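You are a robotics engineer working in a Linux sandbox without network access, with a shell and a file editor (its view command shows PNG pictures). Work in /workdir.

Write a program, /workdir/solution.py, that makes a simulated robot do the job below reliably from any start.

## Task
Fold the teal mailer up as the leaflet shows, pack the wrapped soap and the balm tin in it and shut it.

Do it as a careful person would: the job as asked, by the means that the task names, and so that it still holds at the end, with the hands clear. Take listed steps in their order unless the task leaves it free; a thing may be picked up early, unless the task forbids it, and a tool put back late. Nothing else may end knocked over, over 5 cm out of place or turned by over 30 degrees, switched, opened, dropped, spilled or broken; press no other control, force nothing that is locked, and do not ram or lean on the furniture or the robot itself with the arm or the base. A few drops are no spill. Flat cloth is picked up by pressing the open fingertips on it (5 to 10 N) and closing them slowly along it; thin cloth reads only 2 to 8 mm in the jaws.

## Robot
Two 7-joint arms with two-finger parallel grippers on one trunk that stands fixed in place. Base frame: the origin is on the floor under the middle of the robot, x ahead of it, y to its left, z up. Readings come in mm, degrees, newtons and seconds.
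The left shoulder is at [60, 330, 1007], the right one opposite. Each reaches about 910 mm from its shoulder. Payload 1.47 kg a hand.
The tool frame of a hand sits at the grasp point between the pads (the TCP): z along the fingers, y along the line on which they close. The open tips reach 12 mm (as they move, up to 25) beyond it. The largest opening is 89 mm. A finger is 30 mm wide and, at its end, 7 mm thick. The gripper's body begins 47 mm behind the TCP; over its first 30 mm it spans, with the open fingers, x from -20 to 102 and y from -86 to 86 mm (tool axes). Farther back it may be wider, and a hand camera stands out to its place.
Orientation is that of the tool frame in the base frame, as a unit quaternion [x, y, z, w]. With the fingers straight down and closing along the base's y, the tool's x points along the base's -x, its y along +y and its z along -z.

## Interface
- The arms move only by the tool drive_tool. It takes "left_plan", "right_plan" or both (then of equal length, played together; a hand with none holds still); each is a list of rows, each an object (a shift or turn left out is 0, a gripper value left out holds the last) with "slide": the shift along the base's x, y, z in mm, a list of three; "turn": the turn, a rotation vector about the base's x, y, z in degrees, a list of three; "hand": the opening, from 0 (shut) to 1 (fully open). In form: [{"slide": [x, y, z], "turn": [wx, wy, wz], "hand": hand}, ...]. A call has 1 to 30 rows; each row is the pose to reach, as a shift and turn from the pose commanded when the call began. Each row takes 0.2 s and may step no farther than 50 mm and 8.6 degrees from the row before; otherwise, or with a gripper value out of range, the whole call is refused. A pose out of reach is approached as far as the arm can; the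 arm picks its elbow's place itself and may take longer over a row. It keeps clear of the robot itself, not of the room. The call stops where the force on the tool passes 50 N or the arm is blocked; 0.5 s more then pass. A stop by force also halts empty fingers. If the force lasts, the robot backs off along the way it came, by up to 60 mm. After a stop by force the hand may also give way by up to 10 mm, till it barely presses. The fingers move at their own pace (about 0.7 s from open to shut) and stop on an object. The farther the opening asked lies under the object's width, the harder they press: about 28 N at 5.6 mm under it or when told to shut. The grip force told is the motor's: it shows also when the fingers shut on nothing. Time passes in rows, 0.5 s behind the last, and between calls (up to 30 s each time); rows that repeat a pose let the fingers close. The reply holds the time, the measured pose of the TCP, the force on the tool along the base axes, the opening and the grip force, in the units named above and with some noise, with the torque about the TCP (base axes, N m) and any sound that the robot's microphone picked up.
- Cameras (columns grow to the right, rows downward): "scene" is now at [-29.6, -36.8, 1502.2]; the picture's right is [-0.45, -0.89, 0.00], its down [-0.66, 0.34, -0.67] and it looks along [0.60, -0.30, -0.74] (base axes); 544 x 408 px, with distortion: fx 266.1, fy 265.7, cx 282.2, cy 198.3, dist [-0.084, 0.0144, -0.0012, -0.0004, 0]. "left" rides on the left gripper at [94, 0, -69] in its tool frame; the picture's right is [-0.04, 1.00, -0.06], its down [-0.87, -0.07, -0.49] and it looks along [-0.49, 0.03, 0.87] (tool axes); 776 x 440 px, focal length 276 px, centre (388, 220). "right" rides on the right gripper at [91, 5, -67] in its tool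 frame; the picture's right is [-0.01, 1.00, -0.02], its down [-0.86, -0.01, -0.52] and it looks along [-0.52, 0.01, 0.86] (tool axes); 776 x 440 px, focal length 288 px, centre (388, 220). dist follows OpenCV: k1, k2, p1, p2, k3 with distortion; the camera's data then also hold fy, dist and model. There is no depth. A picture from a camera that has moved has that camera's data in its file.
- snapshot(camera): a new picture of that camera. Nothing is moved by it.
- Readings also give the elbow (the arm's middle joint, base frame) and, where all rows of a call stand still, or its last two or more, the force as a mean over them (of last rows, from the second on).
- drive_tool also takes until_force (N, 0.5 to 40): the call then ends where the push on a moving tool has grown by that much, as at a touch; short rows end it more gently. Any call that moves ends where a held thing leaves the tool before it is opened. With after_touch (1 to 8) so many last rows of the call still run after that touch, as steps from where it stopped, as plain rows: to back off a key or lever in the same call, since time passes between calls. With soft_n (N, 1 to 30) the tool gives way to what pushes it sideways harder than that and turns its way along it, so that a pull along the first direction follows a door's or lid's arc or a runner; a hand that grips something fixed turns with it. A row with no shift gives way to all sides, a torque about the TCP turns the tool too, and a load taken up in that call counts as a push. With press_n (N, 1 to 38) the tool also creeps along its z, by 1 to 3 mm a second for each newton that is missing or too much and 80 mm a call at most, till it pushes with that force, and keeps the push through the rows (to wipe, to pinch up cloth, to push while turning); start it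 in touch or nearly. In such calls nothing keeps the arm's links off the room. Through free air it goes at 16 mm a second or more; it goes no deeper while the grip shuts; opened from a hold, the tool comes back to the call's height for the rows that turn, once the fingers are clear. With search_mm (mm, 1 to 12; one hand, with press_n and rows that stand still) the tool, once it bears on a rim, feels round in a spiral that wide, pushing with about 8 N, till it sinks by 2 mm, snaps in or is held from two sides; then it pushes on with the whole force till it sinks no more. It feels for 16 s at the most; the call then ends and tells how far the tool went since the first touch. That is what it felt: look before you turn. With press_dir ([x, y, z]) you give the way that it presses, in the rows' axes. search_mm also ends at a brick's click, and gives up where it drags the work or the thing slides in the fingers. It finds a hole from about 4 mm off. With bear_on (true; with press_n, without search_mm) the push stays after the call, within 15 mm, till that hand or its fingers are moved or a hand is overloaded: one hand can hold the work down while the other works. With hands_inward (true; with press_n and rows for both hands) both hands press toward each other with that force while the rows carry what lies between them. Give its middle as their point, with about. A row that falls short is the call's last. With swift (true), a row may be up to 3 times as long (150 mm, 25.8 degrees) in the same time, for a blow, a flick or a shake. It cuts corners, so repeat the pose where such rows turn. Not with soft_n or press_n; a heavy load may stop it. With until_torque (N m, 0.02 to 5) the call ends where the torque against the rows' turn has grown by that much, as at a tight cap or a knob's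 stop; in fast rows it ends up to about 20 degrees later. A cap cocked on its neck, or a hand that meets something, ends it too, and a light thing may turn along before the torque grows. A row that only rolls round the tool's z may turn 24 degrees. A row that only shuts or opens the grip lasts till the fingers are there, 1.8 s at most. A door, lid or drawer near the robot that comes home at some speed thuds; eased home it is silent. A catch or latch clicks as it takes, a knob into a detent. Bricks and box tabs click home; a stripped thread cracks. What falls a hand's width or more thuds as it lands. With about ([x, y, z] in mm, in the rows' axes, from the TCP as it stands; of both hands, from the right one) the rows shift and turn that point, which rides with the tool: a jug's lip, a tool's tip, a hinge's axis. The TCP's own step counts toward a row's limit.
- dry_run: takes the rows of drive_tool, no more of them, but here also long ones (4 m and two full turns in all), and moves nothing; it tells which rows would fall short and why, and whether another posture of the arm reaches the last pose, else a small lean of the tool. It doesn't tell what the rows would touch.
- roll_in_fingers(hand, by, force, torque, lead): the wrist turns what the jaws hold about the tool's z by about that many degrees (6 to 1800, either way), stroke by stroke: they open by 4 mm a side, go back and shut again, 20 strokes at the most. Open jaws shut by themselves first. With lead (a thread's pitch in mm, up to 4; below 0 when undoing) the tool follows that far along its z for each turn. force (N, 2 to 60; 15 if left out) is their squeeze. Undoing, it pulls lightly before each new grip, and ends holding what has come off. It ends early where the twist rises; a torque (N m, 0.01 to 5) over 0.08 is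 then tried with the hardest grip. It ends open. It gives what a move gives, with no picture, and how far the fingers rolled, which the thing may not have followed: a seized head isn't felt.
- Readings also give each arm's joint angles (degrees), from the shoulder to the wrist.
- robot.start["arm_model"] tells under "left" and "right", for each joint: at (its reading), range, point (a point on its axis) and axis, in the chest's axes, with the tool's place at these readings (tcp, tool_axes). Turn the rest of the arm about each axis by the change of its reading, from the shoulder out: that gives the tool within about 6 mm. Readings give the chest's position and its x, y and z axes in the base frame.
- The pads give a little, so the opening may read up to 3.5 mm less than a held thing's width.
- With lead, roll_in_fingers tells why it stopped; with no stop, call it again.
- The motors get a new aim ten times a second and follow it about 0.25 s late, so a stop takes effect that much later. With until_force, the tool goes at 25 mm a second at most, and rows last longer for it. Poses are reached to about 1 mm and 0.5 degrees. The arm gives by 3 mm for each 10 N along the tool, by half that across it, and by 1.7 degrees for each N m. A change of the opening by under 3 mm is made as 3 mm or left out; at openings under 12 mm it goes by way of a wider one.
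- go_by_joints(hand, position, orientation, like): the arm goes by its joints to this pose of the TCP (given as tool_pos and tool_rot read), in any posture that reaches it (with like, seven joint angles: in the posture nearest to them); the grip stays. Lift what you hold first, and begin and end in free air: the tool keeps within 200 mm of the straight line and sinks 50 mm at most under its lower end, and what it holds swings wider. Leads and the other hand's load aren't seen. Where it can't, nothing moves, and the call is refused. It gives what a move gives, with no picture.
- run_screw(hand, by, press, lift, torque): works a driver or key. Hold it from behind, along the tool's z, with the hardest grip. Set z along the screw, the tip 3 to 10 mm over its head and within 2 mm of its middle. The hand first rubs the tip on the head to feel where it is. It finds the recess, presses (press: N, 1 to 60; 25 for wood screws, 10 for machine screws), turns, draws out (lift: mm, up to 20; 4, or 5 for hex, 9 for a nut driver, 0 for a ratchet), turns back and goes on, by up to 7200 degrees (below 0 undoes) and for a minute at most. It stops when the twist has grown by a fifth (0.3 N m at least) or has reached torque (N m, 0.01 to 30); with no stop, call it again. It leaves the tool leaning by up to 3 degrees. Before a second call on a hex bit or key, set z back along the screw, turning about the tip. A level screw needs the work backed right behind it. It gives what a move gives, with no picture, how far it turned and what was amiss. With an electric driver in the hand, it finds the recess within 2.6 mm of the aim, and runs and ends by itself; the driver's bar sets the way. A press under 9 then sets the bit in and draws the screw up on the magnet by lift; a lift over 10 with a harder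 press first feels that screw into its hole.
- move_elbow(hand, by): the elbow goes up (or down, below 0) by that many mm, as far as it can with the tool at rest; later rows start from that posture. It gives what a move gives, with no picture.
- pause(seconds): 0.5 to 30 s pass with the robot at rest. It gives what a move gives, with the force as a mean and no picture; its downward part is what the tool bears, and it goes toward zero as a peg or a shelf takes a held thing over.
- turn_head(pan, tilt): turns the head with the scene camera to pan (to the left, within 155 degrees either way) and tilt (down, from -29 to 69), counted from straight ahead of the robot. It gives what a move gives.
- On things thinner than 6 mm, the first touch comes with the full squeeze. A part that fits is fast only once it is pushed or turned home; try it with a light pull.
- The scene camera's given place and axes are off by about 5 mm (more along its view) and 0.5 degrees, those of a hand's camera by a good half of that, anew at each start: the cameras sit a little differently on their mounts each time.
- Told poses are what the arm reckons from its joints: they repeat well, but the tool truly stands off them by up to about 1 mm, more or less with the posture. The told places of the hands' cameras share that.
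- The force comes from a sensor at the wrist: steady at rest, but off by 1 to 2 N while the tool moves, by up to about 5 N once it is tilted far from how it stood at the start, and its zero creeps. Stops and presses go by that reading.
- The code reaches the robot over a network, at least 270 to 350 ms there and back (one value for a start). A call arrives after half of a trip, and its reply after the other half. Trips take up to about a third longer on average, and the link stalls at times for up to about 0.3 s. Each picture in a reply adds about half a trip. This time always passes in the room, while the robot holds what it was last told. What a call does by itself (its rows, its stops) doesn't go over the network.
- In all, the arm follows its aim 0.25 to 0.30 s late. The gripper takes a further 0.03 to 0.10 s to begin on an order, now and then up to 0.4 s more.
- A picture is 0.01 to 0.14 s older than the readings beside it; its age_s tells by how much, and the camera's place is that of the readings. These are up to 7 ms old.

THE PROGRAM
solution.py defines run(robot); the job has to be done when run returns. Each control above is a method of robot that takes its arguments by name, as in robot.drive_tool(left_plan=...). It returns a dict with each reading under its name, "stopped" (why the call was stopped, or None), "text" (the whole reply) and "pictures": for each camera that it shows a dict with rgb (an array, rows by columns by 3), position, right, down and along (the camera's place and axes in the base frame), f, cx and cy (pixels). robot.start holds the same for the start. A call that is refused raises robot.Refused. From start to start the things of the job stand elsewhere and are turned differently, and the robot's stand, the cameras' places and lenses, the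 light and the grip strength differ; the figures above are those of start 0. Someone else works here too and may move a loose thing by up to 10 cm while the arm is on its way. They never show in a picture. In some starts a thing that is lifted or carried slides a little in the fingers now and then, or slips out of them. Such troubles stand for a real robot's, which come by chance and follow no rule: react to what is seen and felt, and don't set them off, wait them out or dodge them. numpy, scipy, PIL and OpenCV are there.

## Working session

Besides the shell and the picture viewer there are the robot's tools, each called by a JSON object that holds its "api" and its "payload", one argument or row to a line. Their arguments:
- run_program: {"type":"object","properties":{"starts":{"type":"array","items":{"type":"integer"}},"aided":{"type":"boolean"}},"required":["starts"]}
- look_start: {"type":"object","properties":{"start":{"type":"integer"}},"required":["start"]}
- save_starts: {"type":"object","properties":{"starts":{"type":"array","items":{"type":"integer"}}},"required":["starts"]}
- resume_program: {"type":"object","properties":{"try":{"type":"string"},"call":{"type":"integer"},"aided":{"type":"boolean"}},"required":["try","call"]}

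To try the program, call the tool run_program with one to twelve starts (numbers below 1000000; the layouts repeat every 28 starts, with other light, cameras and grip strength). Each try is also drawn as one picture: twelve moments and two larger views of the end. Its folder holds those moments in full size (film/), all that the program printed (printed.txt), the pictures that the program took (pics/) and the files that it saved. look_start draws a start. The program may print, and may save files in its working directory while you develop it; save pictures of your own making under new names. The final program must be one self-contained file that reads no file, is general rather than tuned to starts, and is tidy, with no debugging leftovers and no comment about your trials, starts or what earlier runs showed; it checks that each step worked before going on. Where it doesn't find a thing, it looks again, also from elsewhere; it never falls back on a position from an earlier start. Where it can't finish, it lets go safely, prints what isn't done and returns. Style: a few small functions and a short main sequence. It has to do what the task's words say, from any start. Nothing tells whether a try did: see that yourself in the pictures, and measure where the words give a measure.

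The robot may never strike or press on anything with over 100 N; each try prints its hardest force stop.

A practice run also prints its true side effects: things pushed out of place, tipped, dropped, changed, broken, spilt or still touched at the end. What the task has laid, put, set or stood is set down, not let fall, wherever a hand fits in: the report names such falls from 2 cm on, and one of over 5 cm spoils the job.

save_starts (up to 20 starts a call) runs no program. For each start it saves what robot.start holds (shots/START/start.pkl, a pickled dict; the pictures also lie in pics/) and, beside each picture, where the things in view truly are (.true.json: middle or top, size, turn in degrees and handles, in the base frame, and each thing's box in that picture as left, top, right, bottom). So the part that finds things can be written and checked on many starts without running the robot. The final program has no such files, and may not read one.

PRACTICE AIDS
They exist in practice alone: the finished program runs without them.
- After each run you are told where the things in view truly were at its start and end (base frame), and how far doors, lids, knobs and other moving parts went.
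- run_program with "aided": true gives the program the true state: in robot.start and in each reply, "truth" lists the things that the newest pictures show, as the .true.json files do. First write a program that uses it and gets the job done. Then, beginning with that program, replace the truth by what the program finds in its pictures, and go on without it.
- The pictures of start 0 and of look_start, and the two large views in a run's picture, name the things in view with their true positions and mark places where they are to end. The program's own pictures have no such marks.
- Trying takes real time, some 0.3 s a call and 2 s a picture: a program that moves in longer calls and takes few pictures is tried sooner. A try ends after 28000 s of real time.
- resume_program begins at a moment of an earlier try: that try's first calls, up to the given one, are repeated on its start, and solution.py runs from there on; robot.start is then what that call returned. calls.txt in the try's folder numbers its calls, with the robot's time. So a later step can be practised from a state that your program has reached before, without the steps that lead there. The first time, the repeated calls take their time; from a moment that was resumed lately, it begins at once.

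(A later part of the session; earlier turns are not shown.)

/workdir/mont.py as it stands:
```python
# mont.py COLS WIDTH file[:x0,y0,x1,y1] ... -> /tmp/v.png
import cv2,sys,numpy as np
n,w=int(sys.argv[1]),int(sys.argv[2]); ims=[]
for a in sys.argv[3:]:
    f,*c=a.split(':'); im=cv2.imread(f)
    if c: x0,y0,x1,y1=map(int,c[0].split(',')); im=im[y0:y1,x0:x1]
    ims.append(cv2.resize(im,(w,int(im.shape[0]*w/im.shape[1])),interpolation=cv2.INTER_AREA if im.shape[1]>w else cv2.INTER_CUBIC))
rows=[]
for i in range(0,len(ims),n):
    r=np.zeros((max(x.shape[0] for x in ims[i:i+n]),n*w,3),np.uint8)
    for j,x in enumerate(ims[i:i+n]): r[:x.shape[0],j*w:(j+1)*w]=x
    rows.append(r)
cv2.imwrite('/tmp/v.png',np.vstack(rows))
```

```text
truly, at the start (base frame, mm): teal mailer middle [493.0, -183.0, 734.0], turned -96.0 degrees; wrapped soap middle [441.0, -495.0, 742.0], turned 11.0 degrees; teal mailer inside top [497.0, -184.0, 736.0], turned -96.0 degrees; balm tin middle [528.0, -449.0, 742.0], turned -9.0 degrees; teal mailer left wall top middle [510.0, -28.0, 734.0], turned to 0.0 degrees (shut 90.0, open 0.0); teal mailer left inner wall middle [514.0, 4.0, 734.0], turned to 0.0 degrees (shut 90.0, open 0.0); teal mailer left outer wall middle [507.0, -61.0, 734.0], turned to -0.0 degrees (shut 90.0, open 0.0); teal mailer left front ear middle [422.0, -60.0, 734.0], turned to -0.0 degrees (shut 90.0, open 0.0); teal mailer left back ear middle [590.0, -78.0, 734.0], turned to 0.0 degrees (shut 90.0, open 0.0); teal mailer right front ear middle [396.0, -288.0, 734.0], turned to -0.0 degrees (shut 90.0, open 0.0); scrap tin middle [518.0, 116.0, 746.0], turned -140.0 degrees; teal mailer right inner wall middle [473.0, -370.0, 734.0], turned to 0.0 degrees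 (shut 90.0, open 0.0); teal mailer front wall middle [408.0, -174.0, 734.0], turned to 0.0 degrees (shut 90.0, open 0.0); teal mailer right wall top middle [476.0, -338.0, 734.0], turned to 0.0 degrees (shut 90.0, open 0.0); teal mailer back wall middle [579.0, -193.0, 734.0], turned to -0.0 degrees (shut 90.0, open 0.0); teal mailer left lid wing middle [675.0, -99.0, 734.0], turned to 0.0 degrees (shut 90.0, open 0.0)
truly, at the end (base frame, mm): teal mailer right wall top middle [540.0, -249.0, 793.0], turned to 89.2 degrees (shut 90.0, open 0.0); teal mailer left wall top middle [582.0, -73.0, 793.0], turned to 90.9 degrees (shut 90.0, open 0.0); teal mailer right outer wall middle [539.0, -252.0, 764.0], turned to 89.5 degrees (shut 90.0, open 0.0); teal mailer right lid wing middle [542.0, -241.0, 769.0], turned to 89.0 degrees (shut 90.0, open 0.0); teal mailer left outer wall middle [583.0, -70.0, 764.0], turned to 89.5 degrees (shut 90.0, open 0.0); teal mailer left lid wing middle [581.0, -81.0, 769.0], turned to 89.0 degrees (shut 90.0, open 0.0); teal mailer left inner wall middle [581.0, -77.0, 764.0], turned to 88.4 degrees (shut 90.0, open 0.0); scrap tin middle [518.0, 116.0, 746.0], turned -140.0 degrees; teal mailer lid middle [561.0, -161.0, 791.0], turned to 91.5 degrees (shut 90.0, open 0.0); teal mailer front wall middle [506.0, -148.0, 764.0], turned to 89.5 degrees (shut 90.0, open 0.0); teal mailer tuck flap middle [509.0, -148.0, 763.0], turned to 88.1 degrees (shut 90.0, open 0.0); teal mailer back wall middle [615.0, -174.0, 764.0], turned to 90.9 degrees (shut 90.0, open 0.0); knurled top nut middle [562.0, 301.0, 869.0], turned -96.0 degrees; chrome handle middle [529.0, 304.0, 853.0], turned -96.0 degrees; chrome dome middle [562.0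, 301.0, 826.0], turned -96.0 degrees; leaflet middle [914.0, -172.0, 865.0], turned -106.0 degrees
truly, parts that move: teal mailer left wall top turns from 90 (shut) to 0 (open) degrees: 0 at the start, -0.3 to 99.3 on the way, 90.9 at the end; teal mailer left inner wall turns from 90 (shut) to 0 (open) degrees: 0 at the start, 0 to 109.3 on the way, 88.4 at the end; teal mailer left outer wall turns from 90 (shut) to 0 (open) degrees: -0 at the start, -0.5 to 94.5 on the way, 89.5 at the end; teal mailer left front ear turns from 90 (shut) to 0 (open) degrees: -0 at the start, -6.1 to 136.4 on the way, 89.5 at the end; teal mailer left back ear turns from 90 (shut) to 0 (open) degrees: 0 at the start, -5.5 to 132.9 on the way, 89.5 at the end; teal mailer right front ear turns from 90 (shut) to 0 (open) degrees: -0 at the start, -6.1 to 135 on the way, 89.5 at the end; teal mailer right inner wall turns from 90 (shut) to 0 (open) degrees: 0 at the start, 0 to 108.1 on the way, 90.1 at the end; teal mailer front wall turns from 90 (shut) to 0 (open) degrees: 0 at the start, 0 to 137.7 on the way, 89.5 at the end
The mailer is folded, packed and shut.

start 129: the program ran to its end; ended at 1114 s after 504 calls; force stops 0; side effects: none; picture: runs/100_start129/film.png
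truly, at the start (base frame, mm): teal mailer middle [422.0, -265.0, 736.0], turned -107.0 degrees; wrapped soap middle [402.0, -581.0, 744.0], turned -55.0 degrees; teal mailer inside top [425.0, -266.0, 737.0], turned -107.0 degrees; balm tin middle [501.0, -508.0, 743.0], turned -176.0 degrees; teal mailer left inner wall middle [478.0, -85.0, 736.0], turned to 0.0 degrees (shut 90.0, open 0.0); knurled top nut middle [518.0, 195.0, 871.0], turned -98.0 degrees; chrome handle middle [486.0, 200.0, 854.0], turned -98.0 degrees; teal mailer left wall top middle [468.0, -116.0, 736.0], turned to 0.0 degrees (shut 90.0, open 0.0); scrap tin middle [416.0, 69.0, 749.0], turned -48.0 degrees; teal mailer left outer wall middle [458.0, -147.0, 736.0], turned to -0.0 degrees (shut 90.0, open 0.0); chrome dome middle [518.0, 195.0, 828.0], turned -98.0 degrees; teal mailer left front ear middle [375.0, -130.0, 736.0], turned to -0.0 degrees (shut 90.0, open 0.0); teal mailer left back ear middle [537.0, -180.0, 736.0], turned to 0.0 degrees (shut 90.0, open 0.0); teal mailer right inner wall middle [366.0, -444.0, 736.0], turned to 0.0 degrees (shut 90.0, open 0.0); teal mailer right wall top middle [375.0, -414.0, 736.0], turned to 0.0 degrees (shut 90.0, open 0.0); teal mailer right back ear middle [468.0, -400.0, 736.0], turned to 0.0 degrees (shut 90.0, open 0.0)
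truly, at the end (base frame, mm): teal mailer right wall top middle [530.0, -254.0, 795.0], turned to 88.1 degrees (shut 90.0, open 0.0); teal mailer left wall top middle [573.0, -79.0, 795.0], turned to 89.6 degrees (shut 90.0, open 0.0); teal mailer right outer wall middle [529.0, -258.0, 766.0], turned to 89.5 degrees (shut 90.0, open 0.0); teal mailer right lid wing middle [533.0, -247.0, 771.0], turned to 89.0 degrees (shut 90.0, open 0.0); teal mailer left outer wall middle [574.0, -76.0, 766.0], turned to 89.5 degrees (shut 90.0, open 0.0); teal mailer left lid wing middle [572.0, -87.0, 771.0], turned to 89.0 degrees (shut 90.0, open 0.0); teal mailer left inner wall middle [572.0, -83.0, 766.0], turned to 89.7 degrees (shut 90.0, open 0.0); knurled top nut middle [518.0, 195.0, 871.0], turned -98.0 degrees; chrome handle middle [486.0, 200.0, 854.0], turned -98.0 degrees; chrome dome middle [518.0, 195.0, 828.0], turned -98.0 degrees; teal mailer lid middle [552.0, -167.0, 793.0], turned to 91.5 degrees (shut 90.0, open 0.0); scrap tin middle [416.0, 69.0, 749.0], turned -48.0 degrees; teal mailer front wall middle [496.0, -153.0, 765.0], turned to 89.5 degrees (shut 90.0, open 0.0); teal mailer back wall middle [606.0, -180.0, 766.0], turned to 90.9 degrees (shut 90.0, open 0.0); worn cartridge middle [468.0, 353.0, 781.0], turned -58.0 degrees; leaflet middle [855.0, -414.0, 867.0], turned -99.0 degrees
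truly, parts that move: teal mailer left inner wall turns from 90 (shut) to 0 (open) degrees: 0 at the start, 0 to 108.6 on the way, 89.7 at the end; teal mailer left wall top turns from 90 (shut) to 0 (open) degrees: 0 at the start, -0.3 to 99.4 on the way, 89.6 at the end; teal mailer left outer wall turns from 90 (shut) to 0 (open) degrees: -0 at the start, -0 to 94.8 on the way, 89.5 at the end; teal mailer left front ear turns from 90 (shut) to 0 (open) degrees: -0 at the start, -6 to 137.9 on the way, 89.5 at the end; teal mailer left back ear turns from 90 (shut) to 0 (open) degrees: 0 at the start, -5.3 to 134.7 on the way, 89.5 at the end; teal mailer right inner wall turns from 90 (shut) to 0 (open) degrees: 0 at the start, 0 to 108.9 on the way, 91.2 at the end; teal mailer right wall top turns from 90 (shut) to 0 (open) degrees: 0 at the start, 0 to 99.2 on the way, 88.1 at the end; teal mailer right back ear turns from 90 (shut) to 0 (open) degrees: 0 at the start, -5.3 to 128.1 on the way, 89.5 at the end
pack: the right hand has no grip on the wrapped soap
The mailer is folded, packed and shut.
```

View /workdir/runs/100_start123/film.png

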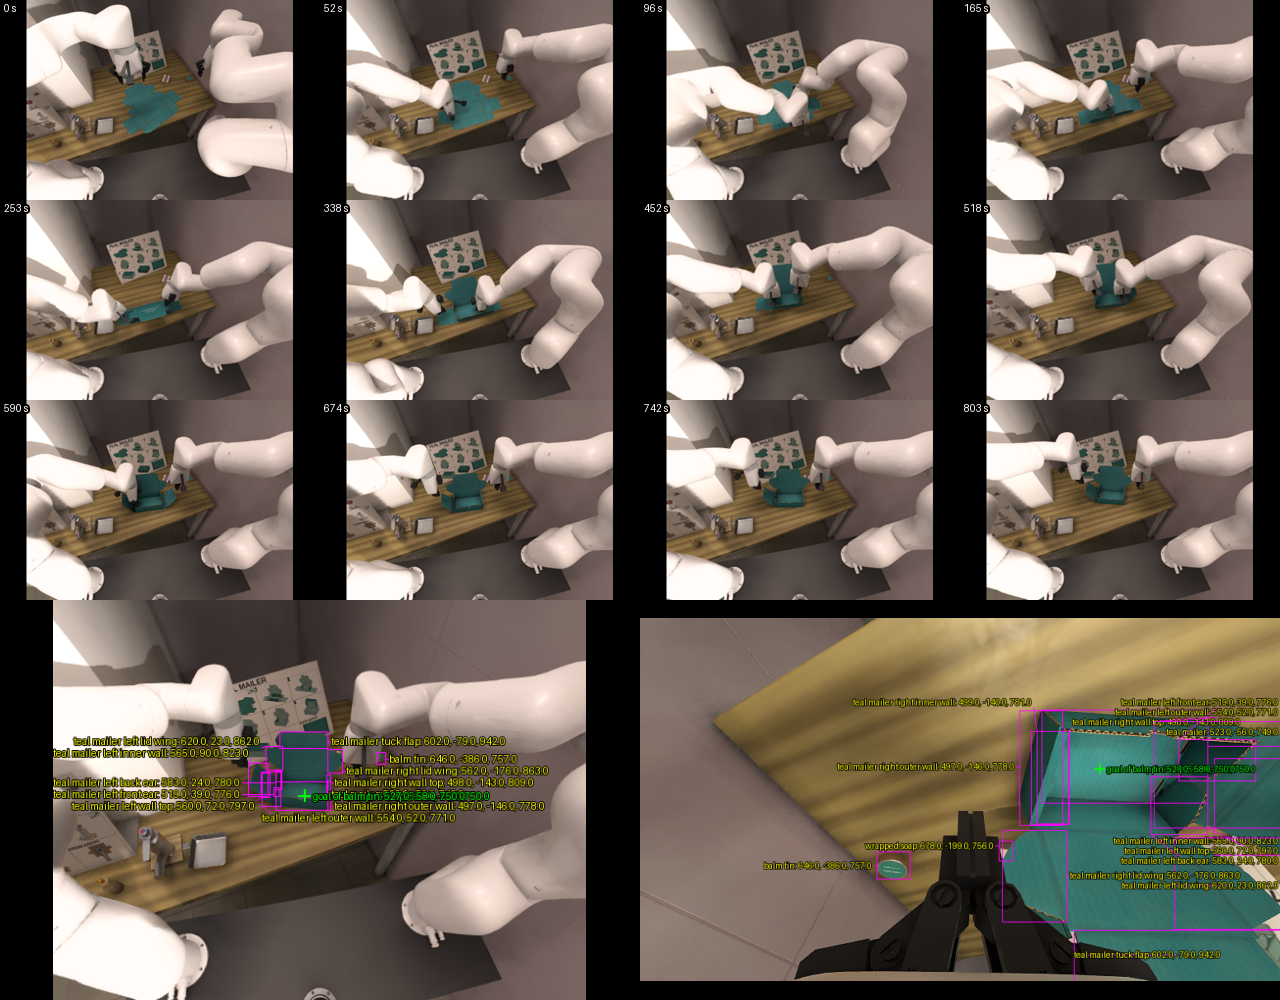

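```bash
cd /workdir; sed -n 950,1300p solution.py
```

```text
    return False


# ---------------------------------------------------------------- holding the work

def hold_down(hand, x, y, camera, lean):
    """Pins the card to the table with the shut fingers, leaning less where the wrist would come straight."""
    bend = hand.chain.solve(hand.at(x, y, 0, camera, lean))[0][5]
    lean = np.clip(lean[0] + bend - 16, 0, lean[0]), lean[1]
    hand.park(camera)
    hand.travel(hand.at(x, y, 18, camera, lean), 100)
    if not hand.touch(22):
        raise Failed('no card under the holding hand')
    hand.holding = 'down'
    hand.stay(10, press_n=32, press_dir=DOWN, bear_on=True, soft_n=2)
    hand.stay(3, press_n=32, press_dir=DOWN, bear_on=True)


def hold_ears(hand):
    """Pinches the tips of the two ears on its side."""
    def at(x, z, opening):
        return hand.at(x, 1 - (z - 20) * sin(5), z, FORWARD, (0, -5), opening)

    hand.travel(at(97, 70, 21), 110)
    hand.go(at(97, 26, 21), at(94, 26, 17), *[at(91, 26, 12)] * 2, at(90, 20, 12), *[at(90, 20, 0)] * 4, step=6)
    hand.holding = 'ears'
    if not 1.5 < hand.read('opening') < 6:
        fold_ears(hand.cell, hand.side, aloft=False)
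        raise Failed('the ears had to be turned in again')


def hold_upright(hand):
    """Sets a fingertip on each ear and draws them in, down and together, so that both walls stand upright."""
    def at(x, z, opening, behind=0):
        return hand.at(x, behind / 2 - 1, z + behind / 3, OUTWARD, opening=opening + behind)

    sag = np.clip(72 - hand.cell.mailer['back'], 0, 15)
    hand.travel(at(99, 66, 50, sag), 120)
    if not hand.touch(16):
        raise Failed('no ears under the holding hand')
    hand.go(at(98, 56, 50, sag), at(92, 54, 46, sag), at(90, 50, 37), at(90, 44, 24), *[at(90, 39, 13)] * 2, step=1.2)
    hand.holding = 'down'
    borne = 42 < hand.tips()[2] < 52
    hand.go(at(90, 45, 21), step=1.2)
    hand.cell.look(('back', (88, 74)))
    if not borne or hand.cell.mailer['back'] < 80:
        raise Failed('the walls do not come upright')


def rock_walls(hand, rise=0):
    """Rocks the walls that a hand holds upright, so that the top of a side wall drops in between them."""
    if hand.holding == 'down':
        pose, sway = raised(hand.pose, rise), hand.at(0, 2.5, 0, 0) - hand.at(0, 0, 0, 0)
        hand.go(pose + sway, pose - sway, hand.pose, step=0.6)


def hold_wall(hand, y, z):
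    """Grips the finished side wall."""
    def at(height, opening):
        return hand.at(89.5, y - (height - z) * sin(8), height, FORWARD, (0, -8), opening)

    hand.park(FORWARD)
    hand.travel(at(80, 30), 100)
    hand.go(at(z, 30), step=6, until_force=8)
    hand.holding = 'wall'
    if not 6 < hand.grip(0) < 14:
        raise Failed('the side wall is not between the fingers')
    shift_box(hand.cell, *hand.cell.station)


def shift_box(cell, x, y, yaw):
    """Brings the box, which one hand grips, to this place; the other hand keeps beside it."""
    mailer = cell.mailer
    shift, angle = np.array([x, y, mailer['z']]) - mailer.origin, yaw - mailer['yaw']
    spin = turn(0, 0, angle)

    def along(pose):
        return np.r_[mailer.origin + shift + spin @ (pose[:3] - mailer.origin), pose[3] + angle, spin[:2, :2] @ pose[4:6], pose[6]]

    if np.linalg.norm(shift) > 15 or abs(angle) > 3:
        cell.drive({hand: [along(hand.pose)] for hand in cell.hands.values()}, step=6)
        mailer.state.update(x=x, y=y, yaw=yaw)


def let_go(hand):
    """Ends whatever hold the hand has, with the work standing on the table, and withdraws."""
    if hand.holding in ('ears', 'wall'):
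        if hand.cell.lift:
            hand.go(raised(hand.pose, -hand.cell.lift), step=3, until_force=8)
            hand.cell.note_lift(0)
        hand.holding = None
        hand.grip(22)
    elif hand.holding in (SOAP, TIN):
        hand.holding = None
        if hand.read('opening') > hand.pose[6] + 3:
            hand.go(raised(hand.pose, 3 - hand.tips()[2]), step=2, until_force=4)
        hand.grip(hand.read('opening') + 10)
    hand.holding = None
    if hand.cell.station is None:
        hand.rise(170)
    else:
        hand.park()


# ---------------------------------------------------------------- folding the tray

class Flap:
    """Pushes the front (end=-1) or back (end=1) wall round its crease, with the fingers' narrow sides."""

    def __init__(self, hand, end, x, lean=15, opening=0):
        self.hand, self.end, self.x, self.lean, self.opening = hand, end, x, lean, opening
        self.length, self.camera = (153, 72) if end > 0 else (58.2, FORWARD)

    def at(self, out, z, twist=-4, leaning=1):
        return self.hand.at(self.x, self.end * (HALF_WIDTH + 15 + out), z, self.camera + self.end * twist,
                            (self.lean * leaning, 0), self.opening)

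    def pushing(self, angle, overlap, preload=0):
        """The fingertips reach by overlap past the flap's edge, and are aimed by preload into it."""
        if angle <= 90:
            out, z = self.length * cos(angle), self.length * sin(angle) - overlap
        else:
            out, z = (self.length - overlap) * cos(angle), (self.length - overlap) * sin(angle)
        return self.at(out + THICK / 2 * sin(angle) - preload, z + THICK / 2 * (1 - cos(angle)))

    def swing(self, start, end, overlap):
        self.hand.go(*[self.pushing(angle, overlap, 2) for angle in np.arange(end, start - 1, -3)[::-1]])

    def pry(self, force, angle):
        """Raises the flat flap. One finger presses on its edge and lifts it a little by friction;
        the other, which has stayed on the table, then takes it over."""
        hand, inward = self.hand, self.at(0, 0) - self.at(1, 0)
        hand.travel(self.at(self.length + 9, 6, 4, 0), 6)
        hand.touch(12, force=2)
        hand.go(hand.pose, hand.pose + inward * (8 + 0.4 * force), step=1, press_n=3, press_dir=DOWN, bear_on=True)
        lift = [self.at(self.length, 6 * share, 4, share) for share in np.linspace(0, 1, 10)]
        change = [self.at(self.length, 6, twist) for twist in range(4, -5, -2)]
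        push = [self.pushing(np.degrees(np.arcsin(z / self.length)), z / 22, np.interp(z, (15, 45), (0, -2)))
                for z in np.linspace(8, self.length * sin(angle), 30)]
        for poses in (lift, change, push):
            missing = force - self.end * hand.force()[1]
            hand.go(*(hand.pose + inward * np.clip(0.5 * missing, 0, 3) + poses - poses[0]))
        hand.cell.wait(3)
        hand.go(*[self.pushing(a, 10, -8) for a in np.linspace(angle, 20, 4)], self.at(self.length + 12, 10), step=25)
        hand.sync()


def fold_front(cell, lead):
    holder, worker = cell.hands[lead], cell.hands[-lead]
    worker.park(FORWARD)
    hold_down(holder, 35, 0, BACKWARD, (22, 12))
    cell.look()
    flap = Flap(worker, -1, 22, lean=0)
    worker.travel(flap.at(72, 6), 90)
    if cell.mailer['front'] < 15:
        Flap(worker, -1, -33, opening=22).pry(11, 55)
    worker.go(flap.at(70, 6))
    flap.swing(15, 90, 8)
    flap.swing(93, 140, 12)
    cell.wait(8)
    worker.go(flap.at(3, 50), flap.at(45, 50), step=10)
    worker.park()
    let_go(holder)
    cell.look(('front', (82, 60, 35, 5)))
    return cell.mailer['front'] > 70


def raise_back(cell, lead):
    """Lifts the back wall with the lid on it half way, by the far edge of a wing."""
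    holder, worker = cell.hands[-lead], cell.hands[lead]
    worker.park(75)
    hold_down(holder, 15, 15, 255, (15, -10))
    cell.look()
    flap = Flap(worker, 1, 104)
    worker.go(worker.at(170, 225, 90, 75), flap.at(165, 40), flap.at(165, 6))
    if cell.mailer['back'] < 8:
        Flap(worker, 1, 104, opening=22).pry(7, 45)
    flap.swing(10, 88, 16)
    cell.wait(3)
    worker.go(*[flap.pushing(a, 16) for a in range(80, 39, -10)], worker.at(190, 220, 110, 75), step=25)
    worker.park()
    cell.look(('back', (40, 20, 5, 60, 80)), ('lid', (4,)))
    let_go(holder)
    return cell.mailer['back'] > 25


def fold_back(cell, lead):
    holder, worker = cell.hands[-lead], cell.hands[lead]
    worker.park(75)
    hold_down(holder, 185, 0, 240, (12, -4))
    cell.look()
    flap = Flap(worker, 1, 104)
    worker.go(worker.at(190, 215, 80, 75), flap.at(160, 50))
    worker.sync()
    flap.swing(36, 145, 32)
    cell.wait(8)
    worker.go(*[flap.pushing(a, 32) for a in range(140, 59, -10)], worker.at(190, 140, 110, 75), step=25)
    worker.park()
    cell.look(('back', (81, 60, 38)))
    return cell.mailer['back'] > 70


def fold_ear(hand, end):
    """Pushes the back (end=1) or front (end=-1) ear well past square, so that it stays turned in."""
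    camera, lean = (-15, (28, -26)) if end > 0 else (OUTWARD, (15, 0))

    def at(x, y, z=30):
        return hand.at(x, end * y, z, camera, lean)

    hand.go(at(150, 88, 64), at(144, 88, 45), at(136, 88))
    hand.sync()
    hand.go(at(136, 70), at(133, 52), at(121, 37), at(105, 26), step=7)
    hand.go(at(88, 23), at(80, 26), at(75, 29), step=4)
    hand.cell.wait(5)
    hand.go(at(95, 15), at(130, 10, 36), hand.at(160, 0, 75, OUTWARD, (15, 0)), step=20)


def hold_aloft(cell, side):
    """Lifts the box by the ears of one side."""
    holder = cell.hands[side]
    if holder.holding != 'ears':
        clear_hands(cell)
        holder.park(FORWARD)
        cell.look()
        hold_ears(holder)
        holder.go(raised(holder.pose, 47), step=6)
        cell.note_lift(47)
        shift_box(cell, *cell.station)


def fold_ears(cell, side, aloft):
    holder, worker = cell.hands[-side], cell.hands[side]
    if aloft:
        hold_aloft(cell, -side)
    else:
        clear_hands(cell)
        cell.look()
        hold_down(holder, 55, -8, OUTWARD, (10, -4))
    worker.park(OUTWARD)
    cell.look()
    fold_ear(worker, 1)
    fold_ear(worker, -1)
    ears = [('back ear', side), ('front ear', side)]
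    cell.look(*[(ear, (80, 45, 5)) for ear in ears])
    worker.park()
    return min(cell.mailer[ear] for ear in ears) > 60


def raise_side(cell, side):
    """Bends the outer wall up; the box is held aloft so that a finger gets under the flap."""
    worker = cell.hands[side]
    hold_aloft(cell, -side)
    worker.park(255)
    cell.look()

    def at(angle, radius):
        return worker.at(HALF_LENGTH + 15 + radius * cos(angle), -8, radius * sin(angle) - 17, 250)

    worker.travel(at(0, 135), 75)
    worker.go(at(0, 119), step=2)
    worker.go(*[at(a, 118) for a in range(2, 107, 2)])
    cell.wait(6)
    worker.go(*[at(a, 125) for a in range(100, 39, -10)], at(45, 158), step=25)
    worker.park()
    cell.look((('outer', side), (49, 25, 0)), (('top', side), (17,)), (('inner', side), (1,)))
    return cell.mailer['outer', side] > 35


def at_side_wall(hand, x, z, opening, lean=0):
    return hand.at(x, -8 - z * sin(4), z, FORWARD - max(0, x - 125) / 8 - 1.3 * lean, (lean, -4), opening)


def on_inner_wall(angle):
    """The X and z of the spot where a finger bears on the inner wall when it is tipped in by this angle."""
    top = min(90, 0.65 * angle)
    return (HALF_LENGTH - 7 * sin(top) - 38 * sin(angle) + THICK / 2 * cos(angle),
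            61 + 7 * cos(top) + 38 * cos(angle) + THICK / 2 * sin(angle))


def tip_inner_wall(hand):
    """With the back of a finger, pushes the outer wall upright and tips the inner wall over the ears."""
    at = partial(at_side_wall, hand)
    first = np.clip(hand.cell.mailer['outer', hand.side] - 8, 15, 35)
    arc = [(HALF_LENGTH + 14 + 121 * cos(a), 121 * sin(a) - 15) for a in np.linspace(first, 85, 14)]
    hand.go(*[at(arc[0][0] + 36, z, 0) for z in (140, arc[0][1] + 6)])
    hand.sync()
    hand.go(*[at(x, z, 0) for x, z in arc], step=8)
    hand.go(*[at(125, 106, 45)] * 3, *[at(x + 29, z, 45) for x, z in map(on_inner_wall, range(0, 91, 15))], step=5)
    hand.cell.curled.add(hand.side)


def catch_curled_wall(hand):
    """Stands up a side that has sprung back curled: one finger behind the outer wall, one on the inner wall."""
    at = partial(at_side_wall, hand)
    hand.travel(at(150, 98, 55, 13), 130)
    hand.go(at(118, 54, 55, 13), at(100, 52, 55, 13), at(84, 53, 50, 7), at(75, 52, 45), step=3)


def roll_inner_wall(hand, holder):
    """Pinches the inner wall down against the ears."""
    at = partial(at_side_wall, hand)
    closing = [at((x + 97) / 2, z, 97 - x) for x, z in map(on_inner_wall, range(105, 151, 15))]
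    hand.go(*closing[:2], step=4)
    rock_walls(holder)
    hand.go(*closing[2:], step=4)
    if hand.force()[2] < 9:
        hand.go(at(82, 10, 31), at(84, 10, 24), at(86, 10, 17), at(88, 10, 10), *[at(89, 10, 0)] * 3, step=3)
    if not 7 < hand.read('opening') < 14:
        hand.grip(hand.read('opening') + 25)
        raise Failed('the inner wall does not lie against the ears')
    hand.go(*[at(89.5, 12, 12.5)] * 3)
    rock_walls(holder)
    hand.go(*[at(89.5, 12, 26)] * 3, at(89.5, 75, 26))
    hand.go(*[at(87, 75, 0)] * 3, at(87, 70, 0))


def lock_side(cell, side, other_done):
    """Rolls the inner wall in and presses on its top till the tabs click into the floor."""
    holder, worker = cell.hands[-side], cell.hands[side]
    clear_hands(cell)
    holder.park(FORWARD if other_done else OUTWARD)
    worker.park(FORWARD)
    if side in cell.curled:
        for panel, angle in (('top', 50), ('inner', 48)):
            cell.mailer.expect((panel, side), angle, 8)
    cell.look((('outer', side), (50, 30, 90)))
    if other_done:
        hold_wall(holder, -8, 25)
    else:
        hold_upright(holder)
    cell.look((('outer', side), (45, 25, 90)))
    if side in cell.curled:
        catch_curled_wall(worker)
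    else:
        tip_inner_wall(worker)
    cell.clicks = 0
    roll_inner_wall(worker, holder)
    if worker.touch(14):
        worker.stay(6, press_n=5, press_dir=DOWN, bear_on=True)
        for rise in (0, -3, 2):
            if cell.clicks < 2:
                rock_walls(holder, rise)
        worker.stay(6, press_n=16, press_dir=DOWN)
    worker.park()
    if cell.clicks < 2:
        return False
    for panel in ('front', 'back', *[(name, side) for name in ('front ear', 'back ear', 'outer', 'top', 'inner')]):
        cell.mailer.expect(panel, 90, 0.01)
    return True
```

```bash
cd /workdir && sed -n 195,332p runs/100_start123/calls.txt | awk '{printf "%s:%s:%s  ", $1,$2,substr($4,1,5)}'; echo; ls runs/100_start123/pics/*.png | awk -F/ '{printf "%s ", $4}'; echo; ls dev; cat mk.py
```

```text
195:485.7:drive  196:488.2:drive  197:490.0:drive  198:491.4:go_by  199:491.8:snaps  200:492.3:snaps  201:492.9:snaps  202:496.2:drive  203:498.9:drive  204:505.8:drive  205:511.3:drive  206:518.2:pause  207:520.9:drive  208:522.8:drive  209:523.2:snaps  210:523.7:snaps  211:524.3:snaps  212:526.8:drive  213:530.9:drive  214:533.1:drive  215:534.8:drive  216:537.1:drive  217:539.5:drive  218:541.2:drive  219:547.2:go_by  220:548.9:drive  221:550.1:go_by  222:550.5:snaps  223:551.0:snaps  224:551.6:snaps  225:554.8:drive  226:558.0:drive  227:588.1:drive  228:590.0:drive  229:590.4:snaps  230:590.9:snaps  231:591.9:snaps  232:592.5:snaps  233:595.5:drive  234:602.4:drive  235:603.5:drive  236:609.0:drive  237:611.2:drive  238:615.9:drive  239:617.8:drive  240:621.3:drive  241:622.9:drive  242:627.6:drive  243:629.9:drive  244:631.6:drive  245:634.3:drive  246:636.4:drive  247:641.1:drive  248:646.6:drive  249:651.7:drive  250:653.8:drive  251:655.1:drive  252:657.4:drive  253:659.2:drive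  254:660.6:drive  255:663.0:drive  256:664.8:drive  257:666.5:drive  258:668.2:drive  259:670.0:drive  260:671.1:go_by  261:672.8:drive  262:674.0:go_by  263:674.4:snaps  264:674.9:snaps  265:675.4:snaps  266:678.7:drive  267:681.9:drive  268:687.6:drive  269:689.5:drive  270:689.9:snaps  271:690.4:snaps  272:692.7:drive  273:694.3:drive  274:696.6:drive  275:698.5:drive  276:700.2:drive  277:702.0:drive  278:703.7:drive  279:704.8:go_by  280:706.5:drive  281:707.7:go_by  282:708.1:snaps  283:708.6:snaps  284:709.3:snaps  285:712.6:drive  286:715.9:drive  287:721.7:drive  288:723.7:drive  289:724.1:snaps  290:724.6:snaps  291:726.9:drive  292:728.4:drive  293:730.7:drive  294:732.6:drive  295:734.3:drive  296:736.1:drive  297:737.8:drive  298:739.0:go_by  299:740.7:drive  300:742.0:go_by  301:742.4:snaps  302:742.9:snaps  303:743.5:snaps  304:746.9:drive  305:750.1:drive  306:755.6:drive  307:757.6:drive  308:757.9:snaps  309:758.5:snaps  310:760.8:drive  311:762.9:drive  312:765.2:drive  313:767.1:drive  314:768.8:drive  315:770.5:drive  316:772.2:drive  317:773.5:go_by  318:775.1:drive  319:776.4:go_by  320:776.7:snaps  321:777.2:snaps  322:777.8:snaps  323:781.1:drive  324:784.6:drive  325:790.5:drive  326:792.9:drive  327:793.3:snaps  328:793.9:snaps  329:796.5:drive  330:798.1:drive  331:800.4:drive  332:802.3:drive  
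000_left.png 000_right.png 000_scene.png 005_scene.png 006_right.png 007_left.png 016_scene.png 017_right.png 018_left.png 034_scene.png 035_right.png 036_left.png 048_scene.png 049_left.png 075_scene.png 076_right.png 077_left.png 088_scene.png 089_right.png 107_scene.png 108_right.png 120_scene.png 121_right.png 130_scene.png 131_right.png 135_scene.png 136_right.png 137_left.png 147_scene.png 148_left.png 161_scene.png 162_left.png 171_scene.png 172_right.png 173_left.png 181_scene.png 182_right.png 183_left.png 195_scene.png 196_right.png 197_left.png 201_scene.png 202_right.png 203_left.png 212_scene.png 213_right.png 214_left.png 223_scene.png 224_right.png 225_left.png 231_scene.png 232_right.png 233_left.png 242_scene.png 243_right.png 244_left.png 255_scene.png 256_right.png 257_left.png 263_scene.png 264_right.png 265_scene.png 266_right.png 299_scene.png 300_right.png 301_left.png 306_scene.png 307_right.png 318_scene.png 319_right.png 320_left.png 325_scene.png 326_right.png 337_scene.png 338_right.png 339_left.png 344_scene.png 345_right.png 356_scene.png 357_right.png 358_left.png 363_scene.png 364_right.png 
base0.py
base1.py
base2.py
coll.py
d2.py
d3.py
d4.py
d5.py
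d6.py
det.py
e1.py
e_roll.py
elbow.py
elbow_plan.py
f1_card.py
f2_sight.py
f3_table.py
f4_arms.py
f5_fold.py
f6_pack.py
f7_run.py
f9_debug.py
final_089.py
final_099.py
g1.py
g3.py
g4.py
g6.py
g7.py
kin.py
margins.py
model.py
off.py
p1.py
p2.py
p4.py
p5.py
peek.py
peek2.py
st.py
steps.py
v_lean.py
v_room.py
v_up.py
vis.py
ways.pkl
x_curl.py
x_hold.py
# usage: mk.py [final] [last=N] [strict=0] [from=RUN:STEP]
import sys,glob,pickle,zlib,base64
o=dict(a.split('=') for a in sys.argv[1:] if '=' in a)
s=''.join(open(f).read() for f in sorted(glob.glob('/workdir/dev/f[1-8]_*.py')))
if 'final' not in sys.argv:
    saved=''
    if 'from' in o:
        r,i=o['from'].split(':'); f=glob.glob(f'/workdir/runs/{r}*/step{i}.pkl')[0]; b=open(f,'rb').read()
        saved=base64.b64encode(zlib.compress(b)).decode(); print('resume',f.split('/')[-2],'call',pickle.loads(b)['calls'])
    s+=open('/workdir/dev/f9_debug.py').read()+f"LAST={o.get('last',99)}; STRICT={o.get('strict',1)}; SAVED={saved!r}\n"
    if 'exp' in o: s+=open(o['exp']).read()
compile(s,'solution','exec'); open('/workdir/solution.py','w').write(s); print(s.count('\n'),'lines')
```

```bash
cd /workdir; cmp solution.py dev/final_099.py && echo same; P=runs/100_start123/pics; python3 mont.py 2 776 $P/256_right.png $P/257_left.png $P/264_right.png $P/266_right.png $P/300_right.png $P/301_left.png
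```

```text
same
```

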